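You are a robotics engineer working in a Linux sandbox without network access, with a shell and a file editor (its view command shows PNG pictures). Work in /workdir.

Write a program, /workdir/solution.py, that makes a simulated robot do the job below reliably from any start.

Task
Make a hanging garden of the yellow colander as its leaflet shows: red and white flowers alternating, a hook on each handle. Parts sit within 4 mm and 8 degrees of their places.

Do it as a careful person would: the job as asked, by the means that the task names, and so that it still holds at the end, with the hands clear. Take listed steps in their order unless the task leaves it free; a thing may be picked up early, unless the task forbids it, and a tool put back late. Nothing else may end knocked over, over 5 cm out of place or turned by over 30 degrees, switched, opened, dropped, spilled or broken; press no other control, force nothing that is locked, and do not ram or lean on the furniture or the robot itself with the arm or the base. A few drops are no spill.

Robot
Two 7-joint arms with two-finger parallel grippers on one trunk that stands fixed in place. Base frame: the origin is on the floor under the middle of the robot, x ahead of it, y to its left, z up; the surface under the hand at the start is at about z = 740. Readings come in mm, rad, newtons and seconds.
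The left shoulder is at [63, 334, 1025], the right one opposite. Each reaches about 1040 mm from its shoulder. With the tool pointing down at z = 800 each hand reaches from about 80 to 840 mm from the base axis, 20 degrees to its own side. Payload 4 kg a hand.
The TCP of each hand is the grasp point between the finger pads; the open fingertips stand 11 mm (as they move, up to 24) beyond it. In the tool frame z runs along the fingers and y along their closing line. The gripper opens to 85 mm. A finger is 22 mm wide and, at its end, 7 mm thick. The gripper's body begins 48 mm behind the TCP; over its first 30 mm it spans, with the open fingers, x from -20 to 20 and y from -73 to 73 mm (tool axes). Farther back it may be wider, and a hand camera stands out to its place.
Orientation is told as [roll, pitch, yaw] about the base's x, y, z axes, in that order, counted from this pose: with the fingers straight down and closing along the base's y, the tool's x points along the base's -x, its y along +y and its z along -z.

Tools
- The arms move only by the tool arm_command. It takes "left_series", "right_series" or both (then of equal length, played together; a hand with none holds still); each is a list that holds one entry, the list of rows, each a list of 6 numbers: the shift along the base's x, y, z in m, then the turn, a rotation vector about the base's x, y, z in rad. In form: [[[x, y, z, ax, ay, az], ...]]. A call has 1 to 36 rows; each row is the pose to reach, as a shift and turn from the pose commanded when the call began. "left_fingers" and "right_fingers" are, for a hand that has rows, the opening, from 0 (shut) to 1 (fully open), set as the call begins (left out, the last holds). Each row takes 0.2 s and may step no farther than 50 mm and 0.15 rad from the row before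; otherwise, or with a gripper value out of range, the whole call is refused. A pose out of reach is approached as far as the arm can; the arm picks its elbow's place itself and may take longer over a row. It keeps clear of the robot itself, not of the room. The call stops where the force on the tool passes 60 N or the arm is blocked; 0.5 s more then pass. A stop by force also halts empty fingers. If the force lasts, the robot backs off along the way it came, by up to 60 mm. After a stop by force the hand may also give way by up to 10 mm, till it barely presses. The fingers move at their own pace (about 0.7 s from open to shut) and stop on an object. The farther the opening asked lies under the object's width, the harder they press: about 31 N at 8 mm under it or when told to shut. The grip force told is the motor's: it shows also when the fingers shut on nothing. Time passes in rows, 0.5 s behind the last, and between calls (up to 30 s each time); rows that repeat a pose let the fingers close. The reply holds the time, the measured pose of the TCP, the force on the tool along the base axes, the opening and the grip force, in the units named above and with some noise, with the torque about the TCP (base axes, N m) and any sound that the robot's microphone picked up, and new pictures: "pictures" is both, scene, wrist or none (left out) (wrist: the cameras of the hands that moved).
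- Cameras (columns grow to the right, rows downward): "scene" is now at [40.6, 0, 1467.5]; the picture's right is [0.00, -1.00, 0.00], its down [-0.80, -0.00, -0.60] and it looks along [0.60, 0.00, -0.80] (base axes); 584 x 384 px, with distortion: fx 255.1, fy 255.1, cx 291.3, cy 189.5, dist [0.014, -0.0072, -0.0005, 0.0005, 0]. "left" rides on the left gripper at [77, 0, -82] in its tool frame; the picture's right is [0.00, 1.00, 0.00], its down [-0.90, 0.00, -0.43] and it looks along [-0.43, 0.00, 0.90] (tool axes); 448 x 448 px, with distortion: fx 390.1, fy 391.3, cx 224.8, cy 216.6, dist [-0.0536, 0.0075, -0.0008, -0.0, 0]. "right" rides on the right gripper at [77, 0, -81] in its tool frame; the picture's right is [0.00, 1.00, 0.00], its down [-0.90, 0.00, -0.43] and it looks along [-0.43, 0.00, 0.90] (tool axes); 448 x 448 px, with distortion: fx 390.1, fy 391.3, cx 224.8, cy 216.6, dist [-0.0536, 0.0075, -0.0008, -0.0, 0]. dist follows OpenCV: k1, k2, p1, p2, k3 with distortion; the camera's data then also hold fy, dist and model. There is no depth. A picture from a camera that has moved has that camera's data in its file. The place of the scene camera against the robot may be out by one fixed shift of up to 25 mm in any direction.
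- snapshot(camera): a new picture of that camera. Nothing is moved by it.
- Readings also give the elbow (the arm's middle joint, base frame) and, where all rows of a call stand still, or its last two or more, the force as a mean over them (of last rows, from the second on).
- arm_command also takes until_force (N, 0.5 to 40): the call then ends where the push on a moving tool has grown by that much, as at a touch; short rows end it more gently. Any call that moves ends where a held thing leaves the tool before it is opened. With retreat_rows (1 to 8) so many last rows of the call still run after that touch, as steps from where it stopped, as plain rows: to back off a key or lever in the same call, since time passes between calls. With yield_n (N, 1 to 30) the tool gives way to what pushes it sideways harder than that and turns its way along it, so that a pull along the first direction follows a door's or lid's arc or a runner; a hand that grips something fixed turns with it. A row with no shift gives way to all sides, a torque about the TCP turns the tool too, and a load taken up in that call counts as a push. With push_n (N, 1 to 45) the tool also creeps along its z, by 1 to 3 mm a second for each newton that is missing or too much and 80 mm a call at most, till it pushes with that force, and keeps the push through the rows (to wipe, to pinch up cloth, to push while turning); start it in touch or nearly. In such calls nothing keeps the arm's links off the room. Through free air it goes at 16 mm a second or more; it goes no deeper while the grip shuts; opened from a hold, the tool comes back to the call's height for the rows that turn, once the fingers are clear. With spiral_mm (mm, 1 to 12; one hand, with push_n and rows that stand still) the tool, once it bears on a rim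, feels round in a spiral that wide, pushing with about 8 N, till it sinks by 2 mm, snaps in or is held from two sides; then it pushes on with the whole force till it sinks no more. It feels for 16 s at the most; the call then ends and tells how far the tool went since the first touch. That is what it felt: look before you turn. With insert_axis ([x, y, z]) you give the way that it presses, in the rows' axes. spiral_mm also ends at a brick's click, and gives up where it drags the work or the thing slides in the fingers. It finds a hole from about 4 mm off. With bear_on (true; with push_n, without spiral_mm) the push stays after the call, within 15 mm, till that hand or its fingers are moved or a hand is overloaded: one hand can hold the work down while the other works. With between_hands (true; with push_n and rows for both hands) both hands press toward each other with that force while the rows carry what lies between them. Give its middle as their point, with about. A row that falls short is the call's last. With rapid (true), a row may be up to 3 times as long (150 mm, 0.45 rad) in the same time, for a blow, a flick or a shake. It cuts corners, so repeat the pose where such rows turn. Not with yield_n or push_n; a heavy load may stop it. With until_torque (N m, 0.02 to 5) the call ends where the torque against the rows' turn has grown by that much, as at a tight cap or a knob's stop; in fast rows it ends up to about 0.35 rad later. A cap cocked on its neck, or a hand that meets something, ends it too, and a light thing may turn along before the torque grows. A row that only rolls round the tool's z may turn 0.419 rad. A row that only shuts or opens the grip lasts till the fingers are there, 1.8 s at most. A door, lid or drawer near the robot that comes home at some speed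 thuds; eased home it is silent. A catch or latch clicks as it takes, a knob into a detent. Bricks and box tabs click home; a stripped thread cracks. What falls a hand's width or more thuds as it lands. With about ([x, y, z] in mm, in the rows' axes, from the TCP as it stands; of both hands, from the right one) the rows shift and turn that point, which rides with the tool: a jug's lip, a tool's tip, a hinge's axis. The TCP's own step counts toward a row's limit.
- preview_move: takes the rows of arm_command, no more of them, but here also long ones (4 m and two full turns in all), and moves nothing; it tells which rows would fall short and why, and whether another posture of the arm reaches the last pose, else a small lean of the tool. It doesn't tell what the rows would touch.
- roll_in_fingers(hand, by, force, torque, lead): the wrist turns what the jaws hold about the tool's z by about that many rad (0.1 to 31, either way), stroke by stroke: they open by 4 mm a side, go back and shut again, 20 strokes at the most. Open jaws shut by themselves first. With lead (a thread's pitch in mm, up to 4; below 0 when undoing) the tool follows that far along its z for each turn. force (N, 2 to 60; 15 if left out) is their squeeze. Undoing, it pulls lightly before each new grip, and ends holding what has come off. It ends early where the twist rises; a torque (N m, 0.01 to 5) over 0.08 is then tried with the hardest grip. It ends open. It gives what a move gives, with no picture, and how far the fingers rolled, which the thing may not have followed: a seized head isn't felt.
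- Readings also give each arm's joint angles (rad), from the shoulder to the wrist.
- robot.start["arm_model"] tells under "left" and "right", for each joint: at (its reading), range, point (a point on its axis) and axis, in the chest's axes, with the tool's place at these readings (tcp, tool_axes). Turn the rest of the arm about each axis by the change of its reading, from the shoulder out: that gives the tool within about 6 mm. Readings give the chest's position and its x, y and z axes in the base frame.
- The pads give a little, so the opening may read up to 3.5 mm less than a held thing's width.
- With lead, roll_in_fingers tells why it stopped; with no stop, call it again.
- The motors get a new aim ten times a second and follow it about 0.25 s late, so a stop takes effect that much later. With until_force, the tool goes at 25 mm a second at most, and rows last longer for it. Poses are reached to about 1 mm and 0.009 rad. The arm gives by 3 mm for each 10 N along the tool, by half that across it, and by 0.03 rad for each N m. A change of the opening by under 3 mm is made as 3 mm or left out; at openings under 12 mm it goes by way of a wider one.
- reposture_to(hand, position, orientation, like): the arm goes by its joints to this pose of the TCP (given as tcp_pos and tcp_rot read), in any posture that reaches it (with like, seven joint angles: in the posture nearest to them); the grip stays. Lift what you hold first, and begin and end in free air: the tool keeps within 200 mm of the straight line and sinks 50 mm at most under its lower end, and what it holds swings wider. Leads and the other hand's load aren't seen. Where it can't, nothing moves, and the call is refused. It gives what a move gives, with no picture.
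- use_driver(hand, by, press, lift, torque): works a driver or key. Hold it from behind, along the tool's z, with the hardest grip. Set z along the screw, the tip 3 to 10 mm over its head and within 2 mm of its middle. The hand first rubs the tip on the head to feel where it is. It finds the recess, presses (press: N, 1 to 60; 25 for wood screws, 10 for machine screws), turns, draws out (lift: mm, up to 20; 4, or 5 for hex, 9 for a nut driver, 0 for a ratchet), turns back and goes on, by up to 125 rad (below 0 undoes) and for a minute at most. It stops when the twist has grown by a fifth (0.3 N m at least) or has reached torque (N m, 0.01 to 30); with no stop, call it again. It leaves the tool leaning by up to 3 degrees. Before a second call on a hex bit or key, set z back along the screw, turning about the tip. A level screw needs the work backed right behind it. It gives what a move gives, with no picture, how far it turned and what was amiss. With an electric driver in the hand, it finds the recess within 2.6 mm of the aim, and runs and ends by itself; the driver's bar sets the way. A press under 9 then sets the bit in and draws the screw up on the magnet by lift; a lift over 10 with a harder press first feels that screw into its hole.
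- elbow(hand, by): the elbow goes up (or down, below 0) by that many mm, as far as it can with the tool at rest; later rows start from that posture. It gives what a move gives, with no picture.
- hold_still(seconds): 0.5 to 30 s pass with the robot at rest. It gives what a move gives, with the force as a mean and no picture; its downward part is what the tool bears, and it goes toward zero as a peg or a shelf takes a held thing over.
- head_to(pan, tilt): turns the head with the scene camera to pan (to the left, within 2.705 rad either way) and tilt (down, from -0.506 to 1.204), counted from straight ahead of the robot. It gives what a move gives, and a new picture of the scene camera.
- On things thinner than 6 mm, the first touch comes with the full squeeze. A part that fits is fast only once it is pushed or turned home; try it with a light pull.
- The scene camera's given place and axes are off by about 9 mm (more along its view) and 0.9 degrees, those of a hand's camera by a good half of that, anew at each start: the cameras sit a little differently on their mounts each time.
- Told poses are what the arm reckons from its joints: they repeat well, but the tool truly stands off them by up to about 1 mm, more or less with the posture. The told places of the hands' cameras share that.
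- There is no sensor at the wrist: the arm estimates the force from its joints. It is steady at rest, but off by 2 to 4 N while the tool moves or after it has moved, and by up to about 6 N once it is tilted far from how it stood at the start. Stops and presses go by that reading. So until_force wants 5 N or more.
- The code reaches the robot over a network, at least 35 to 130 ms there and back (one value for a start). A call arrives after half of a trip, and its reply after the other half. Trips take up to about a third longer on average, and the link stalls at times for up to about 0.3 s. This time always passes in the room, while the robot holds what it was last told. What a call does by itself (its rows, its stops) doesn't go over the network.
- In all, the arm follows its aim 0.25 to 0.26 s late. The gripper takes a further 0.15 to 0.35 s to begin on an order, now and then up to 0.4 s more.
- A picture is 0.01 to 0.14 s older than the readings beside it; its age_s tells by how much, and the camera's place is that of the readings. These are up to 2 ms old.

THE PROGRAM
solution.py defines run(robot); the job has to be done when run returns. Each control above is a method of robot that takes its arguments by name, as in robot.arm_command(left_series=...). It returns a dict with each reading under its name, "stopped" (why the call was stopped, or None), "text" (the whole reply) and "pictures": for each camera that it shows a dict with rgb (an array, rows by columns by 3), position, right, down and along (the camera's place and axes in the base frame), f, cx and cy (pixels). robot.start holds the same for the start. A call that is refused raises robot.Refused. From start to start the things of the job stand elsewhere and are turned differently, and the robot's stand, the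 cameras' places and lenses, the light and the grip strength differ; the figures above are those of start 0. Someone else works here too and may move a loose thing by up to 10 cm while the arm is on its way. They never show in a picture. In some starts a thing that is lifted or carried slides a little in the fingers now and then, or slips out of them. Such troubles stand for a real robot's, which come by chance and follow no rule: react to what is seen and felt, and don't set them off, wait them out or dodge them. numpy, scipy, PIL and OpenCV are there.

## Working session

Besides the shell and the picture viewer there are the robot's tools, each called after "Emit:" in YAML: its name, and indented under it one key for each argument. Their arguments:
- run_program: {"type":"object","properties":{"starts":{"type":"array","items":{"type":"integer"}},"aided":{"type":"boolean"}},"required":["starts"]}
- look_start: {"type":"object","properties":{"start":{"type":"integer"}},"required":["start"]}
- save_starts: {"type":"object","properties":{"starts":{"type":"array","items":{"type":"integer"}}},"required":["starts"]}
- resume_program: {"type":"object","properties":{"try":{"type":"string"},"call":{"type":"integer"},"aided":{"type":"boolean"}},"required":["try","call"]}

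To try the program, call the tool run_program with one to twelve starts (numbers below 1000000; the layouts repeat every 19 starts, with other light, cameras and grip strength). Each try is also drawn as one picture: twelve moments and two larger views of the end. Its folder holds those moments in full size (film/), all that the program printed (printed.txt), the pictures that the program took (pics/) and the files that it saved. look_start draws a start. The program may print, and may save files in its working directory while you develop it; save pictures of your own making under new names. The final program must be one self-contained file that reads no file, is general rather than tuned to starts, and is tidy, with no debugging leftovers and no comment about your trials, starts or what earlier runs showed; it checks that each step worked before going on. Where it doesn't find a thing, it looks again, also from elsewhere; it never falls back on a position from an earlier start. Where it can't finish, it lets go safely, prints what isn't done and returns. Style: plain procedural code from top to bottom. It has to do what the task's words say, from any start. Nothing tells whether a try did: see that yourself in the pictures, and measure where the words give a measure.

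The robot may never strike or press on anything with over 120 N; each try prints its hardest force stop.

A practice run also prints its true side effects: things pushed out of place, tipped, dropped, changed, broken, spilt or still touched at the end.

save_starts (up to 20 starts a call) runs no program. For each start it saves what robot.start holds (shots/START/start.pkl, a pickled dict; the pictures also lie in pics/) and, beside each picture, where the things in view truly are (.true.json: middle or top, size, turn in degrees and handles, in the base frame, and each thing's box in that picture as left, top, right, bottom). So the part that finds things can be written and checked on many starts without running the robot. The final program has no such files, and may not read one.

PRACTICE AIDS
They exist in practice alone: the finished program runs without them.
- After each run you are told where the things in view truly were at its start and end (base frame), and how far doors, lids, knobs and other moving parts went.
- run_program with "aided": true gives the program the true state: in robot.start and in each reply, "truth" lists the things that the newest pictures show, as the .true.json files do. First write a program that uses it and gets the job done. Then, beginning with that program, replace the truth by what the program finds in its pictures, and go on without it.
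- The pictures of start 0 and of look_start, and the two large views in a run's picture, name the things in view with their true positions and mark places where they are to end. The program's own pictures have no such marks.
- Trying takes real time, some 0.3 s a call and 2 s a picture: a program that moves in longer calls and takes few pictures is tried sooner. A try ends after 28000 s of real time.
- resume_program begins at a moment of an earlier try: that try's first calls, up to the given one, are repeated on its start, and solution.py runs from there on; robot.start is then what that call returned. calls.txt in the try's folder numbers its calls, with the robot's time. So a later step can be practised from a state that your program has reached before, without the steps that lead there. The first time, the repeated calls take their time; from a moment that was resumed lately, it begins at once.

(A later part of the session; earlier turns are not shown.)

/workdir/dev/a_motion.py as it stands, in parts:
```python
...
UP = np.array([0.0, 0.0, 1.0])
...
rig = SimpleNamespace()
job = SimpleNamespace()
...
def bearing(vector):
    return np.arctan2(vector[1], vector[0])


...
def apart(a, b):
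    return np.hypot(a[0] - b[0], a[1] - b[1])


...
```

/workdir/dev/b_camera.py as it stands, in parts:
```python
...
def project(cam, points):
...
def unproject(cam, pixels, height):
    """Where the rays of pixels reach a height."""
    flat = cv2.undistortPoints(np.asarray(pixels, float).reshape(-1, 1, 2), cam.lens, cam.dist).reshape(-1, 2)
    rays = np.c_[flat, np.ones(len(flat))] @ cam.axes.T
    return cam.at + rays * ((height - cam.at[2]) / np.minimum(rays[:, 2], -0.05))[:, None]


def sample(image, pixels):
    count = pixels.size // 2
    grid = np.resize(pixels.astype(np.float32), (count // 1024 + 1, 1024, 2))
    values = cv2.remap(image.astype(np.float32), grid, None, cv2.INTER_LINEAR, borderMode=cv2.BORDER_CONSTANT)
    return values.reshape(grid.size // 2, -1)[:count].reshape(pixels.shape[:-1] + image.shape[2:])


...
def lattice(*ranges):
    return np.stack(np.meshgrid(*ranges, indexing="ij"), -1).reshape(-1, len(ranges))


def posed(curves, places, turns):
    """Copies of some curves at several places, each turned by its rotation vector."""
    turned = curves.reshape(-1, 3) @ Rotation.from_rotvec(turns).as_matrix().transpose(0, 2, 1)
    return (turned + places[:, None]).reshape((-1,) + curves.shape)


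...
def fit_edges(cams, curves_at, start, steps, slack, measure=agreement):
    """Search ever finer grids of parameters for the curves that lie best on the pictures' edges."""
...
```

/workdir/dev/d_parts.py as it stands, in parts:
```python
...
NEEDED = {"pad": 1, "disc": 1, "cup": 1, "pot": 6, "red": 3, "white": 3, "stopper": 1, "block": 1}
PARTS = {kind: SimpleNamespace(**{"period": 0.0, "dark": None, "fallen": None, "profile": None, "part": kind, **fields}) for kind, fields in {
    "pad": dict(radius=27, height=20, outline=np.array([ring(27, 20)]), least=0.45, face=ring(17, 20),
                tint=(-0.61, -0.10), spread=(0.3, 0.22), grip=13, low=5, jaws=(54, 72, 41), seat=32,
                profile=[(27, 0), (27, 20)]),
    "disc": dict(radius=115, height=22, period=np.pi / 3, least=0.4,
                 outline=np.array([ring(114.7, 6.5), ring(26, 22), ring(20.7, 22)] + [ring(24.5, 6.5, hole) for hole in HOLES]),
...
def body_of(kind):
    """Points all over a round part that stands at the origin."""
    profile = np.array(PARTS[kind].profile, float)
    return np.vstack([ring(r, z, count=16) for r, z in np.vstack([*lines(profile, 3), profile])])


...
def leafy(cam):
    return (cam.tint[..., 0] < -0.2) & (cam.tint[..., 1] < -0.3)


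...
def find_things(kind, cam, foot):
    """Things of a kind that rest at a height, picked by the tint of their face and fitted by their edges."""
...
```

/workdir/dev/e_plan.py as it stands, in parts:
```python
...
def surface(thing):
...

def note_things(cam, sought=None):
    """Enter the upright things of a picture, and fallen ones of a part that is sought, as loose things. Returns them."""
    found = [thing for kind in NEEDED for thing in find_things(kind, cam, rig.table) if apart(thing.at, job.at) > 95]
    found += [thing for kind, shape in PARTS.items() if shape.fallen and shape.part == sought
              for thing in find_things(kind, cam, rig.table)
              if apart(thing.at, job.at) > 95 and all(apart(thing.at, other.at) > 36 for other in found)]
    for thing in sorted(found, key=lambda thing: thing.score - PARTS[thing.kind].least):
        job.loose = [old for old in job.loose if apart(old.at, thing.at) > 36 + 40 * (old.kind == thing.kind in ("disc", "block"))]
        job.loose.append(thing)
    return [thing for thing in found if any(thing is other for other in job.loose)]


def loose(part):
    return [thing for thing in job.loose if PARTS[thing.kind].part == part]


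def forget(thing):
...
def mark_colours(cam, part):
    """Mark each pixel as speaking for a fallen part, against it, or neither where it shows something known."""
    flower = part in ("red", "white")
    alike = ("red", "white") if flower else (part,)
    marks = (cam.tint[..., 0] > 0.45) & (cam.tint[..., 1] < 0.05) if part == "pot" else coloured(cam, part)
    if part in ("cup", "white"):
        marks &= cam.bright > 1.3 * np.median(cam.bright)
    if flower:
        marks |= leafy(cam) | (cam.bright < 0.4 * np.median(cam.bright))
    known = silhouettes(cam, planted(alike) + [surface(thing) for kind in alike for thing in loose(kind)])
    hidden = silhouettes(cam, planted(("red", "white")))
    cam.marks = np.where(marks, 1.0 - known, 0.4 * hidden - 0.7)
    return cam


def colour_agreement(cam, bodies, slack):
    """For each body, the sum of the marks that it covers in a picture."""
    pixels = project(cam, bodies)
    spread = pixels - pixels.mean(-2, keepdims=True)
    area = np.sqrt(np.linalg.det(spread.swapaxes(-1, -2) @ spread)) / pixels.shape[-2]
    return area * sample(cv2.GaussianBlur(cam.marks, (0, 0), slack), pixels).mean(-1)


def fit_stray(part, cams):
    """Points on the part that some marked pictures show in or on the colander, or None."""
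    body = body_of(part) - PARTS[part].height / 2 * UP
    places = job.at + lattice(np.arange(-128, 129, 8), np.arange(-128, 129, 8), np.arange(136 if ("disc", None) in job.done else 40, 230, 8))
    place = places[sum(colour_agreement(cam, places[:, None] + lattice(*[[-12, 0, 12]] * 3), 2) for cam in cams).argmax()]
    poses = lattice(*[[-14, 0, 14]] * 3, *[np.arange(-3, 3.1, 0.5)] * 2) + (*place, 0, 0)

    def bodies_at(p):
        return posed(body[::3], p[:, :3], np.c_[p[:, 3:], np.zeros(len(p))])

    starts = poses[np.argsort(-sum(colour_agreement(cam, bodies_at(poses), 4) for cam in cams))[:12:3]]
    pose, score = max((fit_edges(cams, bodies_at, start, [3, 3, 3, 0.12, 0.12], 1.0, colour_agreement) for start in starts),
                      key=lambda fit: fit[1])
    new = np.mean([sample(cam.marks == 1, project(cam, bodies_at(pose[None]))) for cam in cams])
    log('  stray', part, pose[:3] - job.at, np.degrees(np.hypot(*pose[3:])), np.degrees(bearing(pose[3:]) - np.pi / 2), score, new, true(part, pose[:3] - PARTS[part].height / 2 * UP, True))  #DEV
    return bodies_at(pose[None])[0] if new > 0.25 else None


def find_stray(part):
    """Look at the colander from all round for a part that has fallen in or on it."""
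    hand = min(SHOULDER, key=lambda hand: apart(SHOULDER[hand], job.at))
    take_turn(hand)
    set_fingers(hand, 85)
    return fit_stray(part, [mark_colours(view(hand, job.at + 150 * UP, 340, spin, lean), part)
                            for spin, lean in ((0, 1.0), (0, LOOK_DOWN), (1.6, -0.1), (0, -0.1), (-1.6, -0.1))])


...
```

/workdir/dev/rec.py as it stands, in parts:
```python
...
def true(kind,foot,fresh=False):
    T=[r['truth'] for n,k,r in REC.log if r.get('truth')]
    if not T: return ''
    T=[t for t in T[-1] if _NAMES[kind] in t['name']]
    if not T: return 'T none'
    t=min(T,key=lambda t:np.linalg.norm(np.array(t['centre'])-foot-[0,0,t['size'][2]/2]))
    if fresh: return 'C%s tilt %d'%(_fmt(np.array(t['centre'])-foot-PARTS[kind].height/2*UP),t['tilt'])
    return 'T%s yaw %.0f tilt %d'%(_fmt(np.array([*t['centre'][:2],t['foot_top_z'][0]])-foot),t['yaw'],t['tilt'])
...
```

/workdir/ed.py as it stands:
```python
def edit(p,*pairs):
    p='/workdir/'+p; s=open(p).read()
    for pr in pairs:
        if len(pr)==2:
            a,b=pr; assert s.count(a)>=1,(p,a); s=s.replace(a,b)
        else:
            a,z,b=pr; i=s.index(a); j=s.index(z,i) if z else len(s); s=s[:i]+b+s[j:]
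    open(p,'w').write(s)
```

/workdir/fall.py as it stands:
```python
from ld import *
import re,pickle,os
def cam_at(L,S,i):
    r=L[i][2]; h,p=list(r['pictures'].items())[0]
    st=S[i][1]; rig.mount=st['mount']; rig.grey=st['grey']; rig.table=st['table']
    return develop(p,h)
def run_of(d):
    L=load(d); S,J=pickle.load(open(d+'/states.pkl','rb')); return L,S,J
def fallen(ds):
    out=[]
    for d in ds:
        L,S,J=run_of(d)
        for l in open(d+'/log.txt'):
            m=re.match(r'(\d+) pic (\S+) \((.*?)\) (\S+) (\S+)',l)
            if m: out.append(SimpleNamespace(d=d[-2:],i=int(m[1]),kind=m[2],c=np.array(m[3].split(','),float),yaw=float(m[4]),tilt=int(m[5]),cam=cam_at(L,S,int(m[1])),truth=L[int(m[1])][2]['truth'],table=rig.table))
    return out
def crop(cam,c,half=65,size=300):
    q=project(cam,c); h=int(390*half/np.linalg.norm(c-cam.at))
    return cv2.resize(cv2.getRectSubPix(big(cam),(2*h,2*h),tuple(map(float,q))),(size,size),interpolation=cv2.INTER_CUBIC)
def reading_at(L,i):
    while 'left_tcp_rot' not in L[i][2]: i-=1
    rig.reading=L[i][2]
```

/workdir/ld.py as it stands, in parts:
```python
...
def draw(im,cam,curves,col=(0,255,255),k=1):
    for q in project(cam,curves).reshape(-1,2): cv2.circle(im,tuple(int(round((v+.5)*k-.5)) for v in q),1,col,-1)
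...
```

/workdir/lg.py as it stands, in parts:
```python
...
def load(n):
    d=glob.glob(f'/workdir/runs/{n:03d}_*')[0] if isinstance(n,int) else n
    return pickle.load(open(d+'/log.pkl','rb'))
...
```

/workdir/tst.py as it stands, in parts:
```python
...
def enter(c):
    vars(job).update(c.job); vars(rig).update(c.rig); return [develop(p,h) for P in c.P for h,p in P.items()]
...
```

View /workdir/v/a.png

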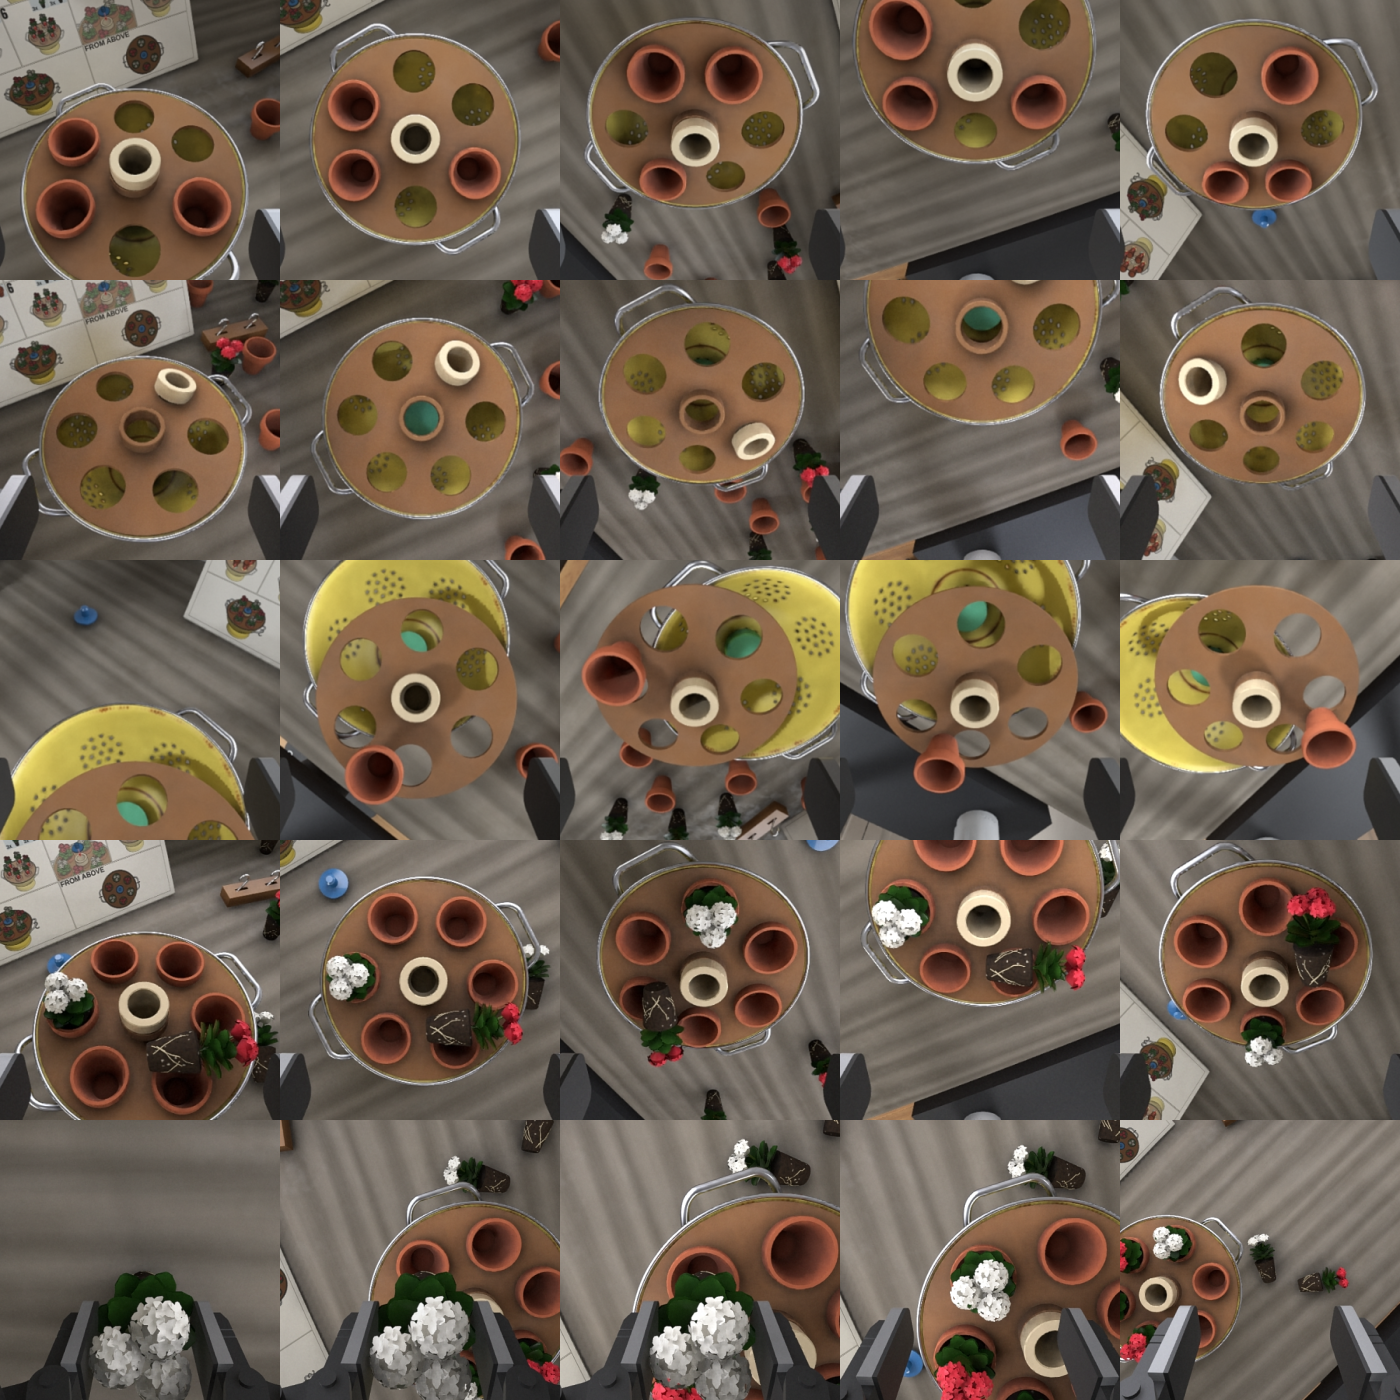

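```bash
cd /workdir; python - <<'E'
from ed import edit
edit('dev/e_plan.py',
('def note_things(','def loose(','''def note_things(cam, sought=None):
    """Enter the upright things of a picture, and fallen ones of a part that is sought, as loose things. Returns them."""
    def beside_colander(kinds):
        return [thing for kind in kinds for thing in find_things(kind, cam, rig.table) if apart(thing.at, job.at) > 95
                and apart(unproject(cam, project(cam, surface(thing).mean(0)), rig.table + 140)[0], job.at) > 105]

    found = beside_colander(NEEDED)
    found += [thing for thing in beside_colander([kind for kind, shape in PARTS.items() if shape.fallen and shape.part == sought])
              if all(apart(thing.at, other.at) > 36 for other in found)]
    for thing in sorted(found, key=lambda thing: thing.score - PARTS[thing.kind].least):
        job.loose = [old for old in job.loose if apart(old.at, thing.at) > 36 + 40 * (old.kind == thing.kind in ("disc", "block"))]
        job.loose.append(thing)
    return [thing for thing in found if any(thing is other for other in job.loose)]


'''),
('''        marks |= leafy(cam) | (cam.bright < 0.4 * np.median(cam.bright))
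''','''        marks |= leafy(cam) | ((cam.bright < 0.65 * np.median(cam.bright)) & (np.abs(cam.tint - (0.15, -0.1)) < 0.15).all(2))
'''),
('def fit_stray(','def find_stray(','''def fit_stray(part, cams):
    """The part that some marked pictures show in or on the colander, or None. It may be sunk in a hole of the disc."""
    body, floor = body_of(part) - PARTS[part].height / 2 * UP, rig.table + (130.5 if ("disc", None) in job.done else 30)

    def bodies_at(p):
        return np.maximum(posed(body[::3], p[:, :3], np.c_[p[:, 3:], np.zeros(len(p))]), (-np.inf, -np.inf, floor))

    places = lattice(np.arange(-128, 129, 8), np.arange(-128, 129, 8), np.arange(4, 100, 8)) + (*job.at[:2], floor)
    place = places[sum(colour_agreement(cam, places[:, None] + lattice(*[[-12, 0, 12]] * 3), 2) for cam in cams).argmax()]
    poses = lattice([-14, 0, 14], [-14, 0, 14], [-42, -28, -14, 0, 14], *[np.arange(-3, 3.1, 0.5)] * 2)
    poses = poses[np.hypot(*poses[:, 3:].T) < 3.2] + (*place, 0, 0)
    starts = poses[np.argsort(-sum(colour_agreement(cam, bodies_at(poses), 4) for cam in cams))[:24:3]]
    pose, score = max((fit_edges(cams, bodies_at, start, [3, 3, 3, 0.12, 0.12], 1.0, colour_agreement) for start in starts),
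                      key=lambda fit: fit[1])
    axes = Rotation.from_rotvec([*pose[3:], 0]).as_matrix()
    new = np.mean([sample(cam.marks == 1, project(cam, bodies_at(pose[None]))) for cam in cams])
    log('  stray', part, pose[:3] - job.at, np.degrees(np.arccos(axes[2, 2])), np.degrees(bearing(axes[:, 2])), score, new, true(part, pose[:3] - PARTS[part].height / 2 * UP, True))  #DEV
    body = body @ axes.T + pose[:3]
    way_out = axes[:, 2] * np.sign(axes[2, 2]) if body[:, 2].min() < floor - 20 and abs(axes[2, 2]) > 0.8 else UP
    return SimpleNamespace(part=part, body=body, floor=floor, way_out=way_out) if new > 0.25 else None


'''))
E
cat > tst2.py <<'E'
from tst import *
C=pickle.load(open('strays.pkl','rb')); rows=[]; VERB.append(1)
show=[int(x) for x in sys.argv[1].split(',')] if sys.argv[1]!='-' else []
for k in ([int(x) for x in sys.argv[2].split(',')] if sys.argv[2:] else show or range(len(C))):
    c=C[k]; cams=[mark_colours(x,c.part) for x in enter(c)]
    print(k,c.part,None if c.c is None else (c.c-job.at).round(),c.tilt,end='')
    log=None
    import ld; out=[]; ld.log=lambda *a:out.append(a)
    s=fit_stray(c.part,cams); a=out[0]
    print(' fit',a[2].round(),'tilt %.0f dir %.0f score %.0f new %.2f'%a[3:7],'ERR',None if c.c is None else (a[2]+job.at-c.c).round())
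    if k in show:
        ims=[]
        for x in cams:
            im=big(x); im[x.marks==1]=im[x.marks==1]//2+(127,0,0)
            if s: draw(im,x,np.maximum(s.body,(-1e9,-1e9,s.floor)))
            ims.append(cv2.resize(im[20:400,34:414],(280,280),interpolation=cv2.INTER_AREA))
        rows.append(np.hstack(ims))
if rows: cv2.imwrite('v/a.png',np.vstack(rows))
E
python tst2.py 0,1,12,13,14 0,1,2,12,13,14
```

```text
0 pot [-62. -43. 117.] 0 fit [-58. -45. 130.] tilt 141 dir 162 score 224 new 0.75 ERR [ 3. -3. 12.]
1 cup [ 34. -56. 108.] 23 fit [ 40. -69. 113.] tilt 178 dir 8 score 220 new 0.80 ERR [  5. -13.   5.]
2 cup [-65.  31. 107.] 20 fit [-66.  43. 115.] tilt 179 dir 165 score 208 new 0.74 ERR [-2. 12.  9.]
12 pad [-4. 44. 51.] 155 fit [-3. 43. 47.] tilt 134 dir 100 score 166 new 0.81 ERR [ 0. -1. -4.]
13 red [-67. -21. 163.] 82 fit [-61. -22. 163.] tilt 100 dir 58 score 335 new 0.72 ERR [ 6. -1.  0.]
14 cup [ 70.  19. 108.] 6 fit [ 76.  20. 121.] tilt 2 dir -180 score 170 new 0.72 ERR [ 7.  1. 13.]
```

View /workdir/v/a.png

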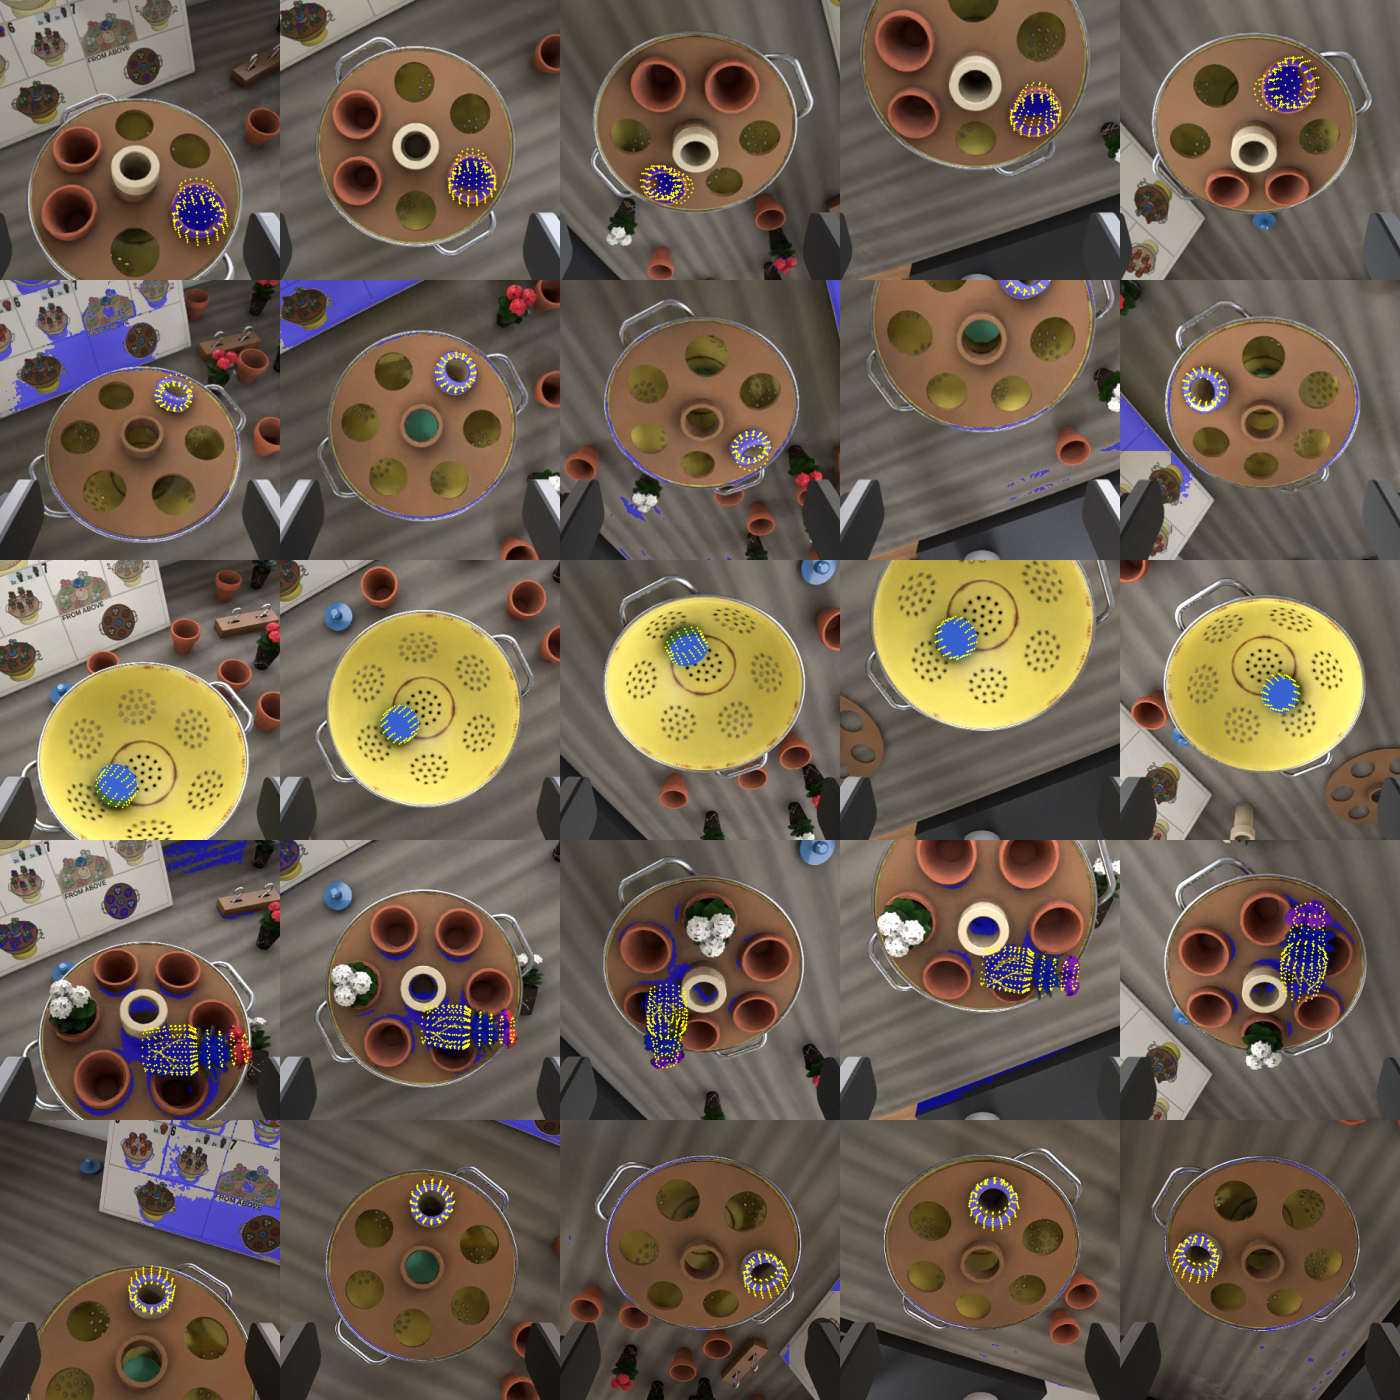

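```bash
cd /workdir; wc -l dev/*.py; cat build.sh bx.sh; cat dev/a_motion.py
```

```text
  238 dev/a_motion.py
  143 dev/b_camera.py
  136 dev/c_colander.py
  157 dev/d_parts.py
  332 dev/e_plan.py
  327 dev/f_job.py
  380 dev/g_hooks.py
   41 dev/rec.py
   55 dev/z_run.py
 1809 total
#!/bin/bash
cd /workdir/dev
if [ "$1" = final ]; then cat [a-n]_*.py z_run.py | grep -v '#DEV' > ../solution.py; else cat [a-n]_*.py z_run.py rec.py > ../solution.py; fi
cd ..; python -m py_compile solution.py; wc -l solution.py
#!/bin/bash
cd /workdir/dev; cat [a-n]_*.py ../exp/$1.py rec.py > ../solution.py; cd ..; python -m py_compile solution.py
"""Build the hanging garden in the yellow colander, in the order of its leaflet.

Lengths are in mm and angles in rad, in the robot's base frame. A hand's attitude is a heading (the
side that its camera is on) and a lean (how far the fingers point that way instead of straight
down), so the closing line is always level.
"""
from contextlib import suppress
from types import SimpleNamespace

import cv2
import numpy as np
from scipy import ndimage
from scipy.optimize import least_squares
from scipy.spatial import cKDTree
from scipy.spatial.transform import Rotation

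UP = np.array([0.0, 0.0, 1.0])
SHOULDER = {"left": np.array([60.0, 330.0, 1025.0]), "right": np.array([60.0, -330.0, 1025.0])}
OTHER = {"left": "right", "right": "left"}
UPPER_ARM, FOREARM, WRIST_BACK = 420.8, 314.4, 309.5
MIN_REACH, MAX_REACH = 280.0, 724.0
OFF_THE_WALL = 160.0  # The wrist keeps this far from the wall on the right, which carries a rail of pegs.
CAMERA_AT = np.array([77.0, 0.0, -82.0])
CAMERA_ALONG = np.array([-0.43, 0.0, 0.903])
LOOK_DOWN = 0.44

rig = SimpleNamespace()
job = SimpleNamespace()


# ---------------------------------------------------------------- moving the arms

def wrap(angle, period=2 * np.pi):
    return (angle + period / 2) % period - period / 2


def level(angle):
    return np.array([np.cos(angle), np.sin(angle), 0.0])


def bearing(vector):
    return np.arctan2(vector[1], vector[0])


def turn(angle):
    return np.array([level(angle), level(angle + np.pi / 2), UP]).T


def apart(a, b):
    return np.hypot(a[0] - b[0], a[1] - b[1])


def tool_axes(heading, lean):
    ahead = level(heading)
    return np.array([ahead * np.cos(lean) + UP * np.sin(lean), level(heading - np.pi / 2),
                     ahead * np.sin(lean) - UP * np.cos(lean)]).T


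def attitude_of(axes):
    return np.arctan2(axes[0, 1], -axes[1, 1]), np.arctan2(axes[2, 0], -axes[2, 2])


def outward(hand, point):
    return bearing(np.asarray(point)[:2] - SHOULDER[hand][:2])


def unwound(hand, point, heading):
    """The heading that the wrist reaches without turning the camera past the shoulder."""
    return outward(hand, point) + wrap(heading - outward(hand, point))


def tool_frame(hand):
    axes = Rotation.from_euler("xyz", rig.reading[hand + "_tcp_rot"]).as_matrix() @ np.diag([-1.0, 1.0, -1.0])
    return np.array(rig.reading[hand + "_tcp_pos"], float), axes


def tool_pose(hand):
    pos, axes = tool_frame(hand)
    heading, lean = attitude_of(axes)
    return pos, unwound(hand, pos, heading), lean


def wrist_from_shoulder(hand, pos, heading, lean):
    return pos - WRIST_BACK * tool_axes(heading, lean)[:, 2] - SHOULDER[hand]


def within_reach(hand, pos, heading, lean):
    """The point itself, or the nearest one at that height that the arm reaches clear of the wall."""
    wrist = wrist_from_shoulder(hand, pos, heading, lean)
    inward = (0.0, max(0.0, rig.wall + OFF_THE_WALL - wrist[1] - SHOULDER[hand][1]), 0.0)
    pos, wrist = pos + inward, wrist + inward
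    limits = np.sqrt(np.maximum(np.array([MIN_REACH, MAX_REACH]) ** 2 - wrist[2] ** 2, 1.0))
    return pos + np.append(wrist[:2], 0.0) * (np.clip(1.0, *limits / np.hypot(*wrist[:2])) - 1)


def elbow_up(hand, pos, heading, lean):
    """Joint angles for a pose with the elbow right above the line from shoulder to wrist."""
    wrist = wrist_from_shoulder(hand, pos, heading, lean)
    span = np.linalg.norm(wrist)
    bend = np.arccos(np.clip((span ** 2 - UPPER_ARM ** 2 - FOREARM ** 2) / (2 * UPPER_ARM * FOREARM), -1, 1))
    slant = np.arccos(wrist[2] / span) - np.arctan2(FOREARM * np.sin(bend), UPPER_ARM + FOREARM * np.cos(bend))
    forearm = Rotation.from_euler("ZY", [bearing(wrist), slant + bend]).as_matrix()
    tool = forearm.T @ tool_axes(heading, lean) @ turn(np.pi)
    roll = bearing(tool[:, 2])
    if abs(roll) > np.pi / 2 + 0.8 * np.hypot(*tool[:2, 2]):
        roll = wrap(roll, np.pi)
    tool = turn(-roll) @ tool
    side = np.sign(SHOULDER[hand][1])
    return np.array([-side * bearing(wrist), slant, 0.0, bend, side * roll, np.arctan2(tool[0, 2], tool[2, 2]),
                     side * np.arctan2(tool[1, 0], tool[1, 1])])


def command(hand, rows, opening=None, **options):
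    options[hand + "_series"] = [np.array(rows, float).tolist()]
    if opening is not None:
        options[hand + "_fingers"] = float(np.clip(opening / 85, 0, 1))
    rig.reading = rig.robot.arm_command(**options)
    return rig.reading["stopped"]


def move(hand, pos, heading=None, lean=None, opening=None, step=36.0, settle=1, **options):
    """Go straight to a pose. Returns why the move was stopped, or None."""
    pos0, heading0, lean0 = tool_pose(hand)
    pos = np.asarray(pos, float)
    heading = heading0 if heading is None else unwound(hand, pos, heading)
    lean = lean0 if lean is None else lean
    count = int(max(1, np.ceil(np.linalg.norm(pos - pos0) / step), np.ceil(np.hypot(heading - heading0, lean - lean0) / 0.11)))
    while True:
        way = np.linspace([*pos0, heading0, lean0], [*pos, heading, lean], count + 1)
        detour = np.array([within_reach(hand, pose[:3], *pose[3:]) - pose[:3] for pose in way])
        way[:, :3] += detour - np.linspace(detour[0], detour[-1], count + 1)
        if np.linalg.norm(np.diff(way[:, :3], axis=0), axis=1).max() < 44 or count > 200:
            break
        count += 2
    way = np.vstack([way[1:]] + [way[-1]] * settle)
    for first in range(0, len(way), 24):
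        here, axes = tool_frame(hand)
        if command(hand, [[*(pose[:3] - here) / 1000, *Rotation.from_matrix(tool_axes(*pose[3:]) @ axes.T).as_rotvec()]
                          for pose in way[first:first + 24]], opening, **options):
            break
    return rig.reading["stopped"]


def move_exactly(hand, pos, heading, lean, **options):
    stopped = move(hand, pos, heading, lean, **options)
    for _ in range(2):
        if not stopped and np.linalg.norm(tool_frame(hand)[0] - pos) > 0.7:
            stopped = move(hand, pos, heading, lean)
    return stopped


def set_fingers(hand, opening):
    """Ask for an opening, and return what it is once the fingers have come to rest."""
    command(hand, np.zeros((5, 6)), opening)
    for _ in range(4):
        before = rig.reading[hand + "_opening"]
        command(hand, np.zeros((1, 6)))
        if abs(rig.reading[hand + "_opening"] - before) < 0.8:
            break
    return rig.reading[hand + "_opening"]


def rise(hand, height, **options):
    pos, heading, lean = tool_pose(hand)
    if pos[2] < height - 2:
        return move(hand, within_reach(hand, np.array([pos[0], pos[1], height]), heading, lean), **options)
    return None


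def back_off(hand, distance):
    pos, axes = tool_frame(hand)
    move(hand, within_reach(hand, pos - distance * axes[:, 2], *attitude_of(axes)), step=15)


def swing(hand, pos, heading, lean):
    """Cross free air by the joints, which keeps the elbow up, in short legs, which keep the way straight."""
    start, goal = np.hstack(tool_pose(hand)), np.hstack([pos, unwound(hand, pos, heading), lean])
    stops = [start, goal]
    if abs(goal - start)[3] > 0.5:
        stops[1:1] = [np.append(stop[:4], np.clip(stop[4], -0.1, 0.4)) for stop in stops if not -0.5 < stop[4] < 0.95]
    for leg in np.vstack([np.linspace(a, b, int(max(np.linalg.norm((b - a)[:3]) / 300, *abs(b - a)[3:] / (2.2, 0.9))) + 2)[1:]
                          for a, b in zip(stops, stops[1:])]):
        pose = within_reach(hand, leg[:3], *leg[3:]), *leg[3:]
        try:
            rig.reading = rig.robot.reposture_to(hand=hand, position=pose[0].tolist(), like=elbow_up(hand, *pose).tolist(),
                                                 orientation=[0.0, float(leg[4]), float(wrap(leg[3] + np.pi))])
        except rig.robot.Refused:
            log('REFUSED', hand, pose, rig.reading[hand + "_joint angles"], elbow_up(hand, *pose), __import__('sys').exc_info()[1])  #DEV
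            move(hand, *pose)
        if rig.reading["stopped"]:
            return rig.reading["stopped"]
    return None


def travel(hand, pos, heading, lean, height):
    """Go up to a safe height and across to above a point."""
    goal = within_reach(hand, np.array([pos[0], pos[1], max(height, pos[2])]), heading, lean)
    stopped = rise(hand, height, settle=0)
    return stopped if stopped and tool_frame(hand)[0][2] < height - 30 else swing(hand, goal, heading, lean)


def parking(hand):
    return within_reach(hand, np.array([300.0, np.sign(SHOULDER[hand][1]) * 580.0, 1100.0]), 0.0, 0.0)


def reaches(hand, pos, heading, lean):
    """Whether the arm takes a pose with ease, clear of the wall, the trunk and the other hand's parking place."""
    wrist = wrist_from_shoulder(hand, pos, heading, lean)
    x, y, z = wrist + SHOULDER[hand]
    if not (MIN_REACH - 1 < np.linalg.norm(wrist) < MAX_REACH + 1 and y > rig.wall + OFF_THE_WALL - 1
            and np.hypot(x, y) > (280 if z < 1000 else 200)
            and min(apart(point, parking(OTHER[hand])) for point in (pos, (x, y))) > 200):
        return False
    low, high = rig.ranges[hand].T
    return (np.abs(elbow_up(hand, pos, heading, lean) - (low + high) / 2) < np.minimum((high - low) / 2 - 0.06, 2.8)).all()


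def park(hand):
    if hand in rig.out:
        travel(hand, parking(hand), 0.0, 0.0, rig.table + 300)
        rig.out.remove(hand)


def take_turn(hand):
    """Clear the table for one hand."""
    park(OTHER[hand])
    rig.out.add(hand)


def view(hand, target, distance, spin=0.0, lean=LOOK_DOWN):
    """Take a picture of a point from above with an empty hand."""
    take_turn(hand)
    heading = outward(hand, target) + spin
    pos = target - tool_axes(heading, lean) @ (CAMERA_AT + CAMERA_ALONG * distance)
    pos = within_reach(hand, pos, heading, lean)
    if travel(hand, pos, heading, lean, rig.table + 270) or (pos[2] < rig.table + 270 and move(hand, pos, heading, lean)):
        raise RuntimeError("the %s arm was stopped on its way" % hand)
    return snapshot(hand)
```

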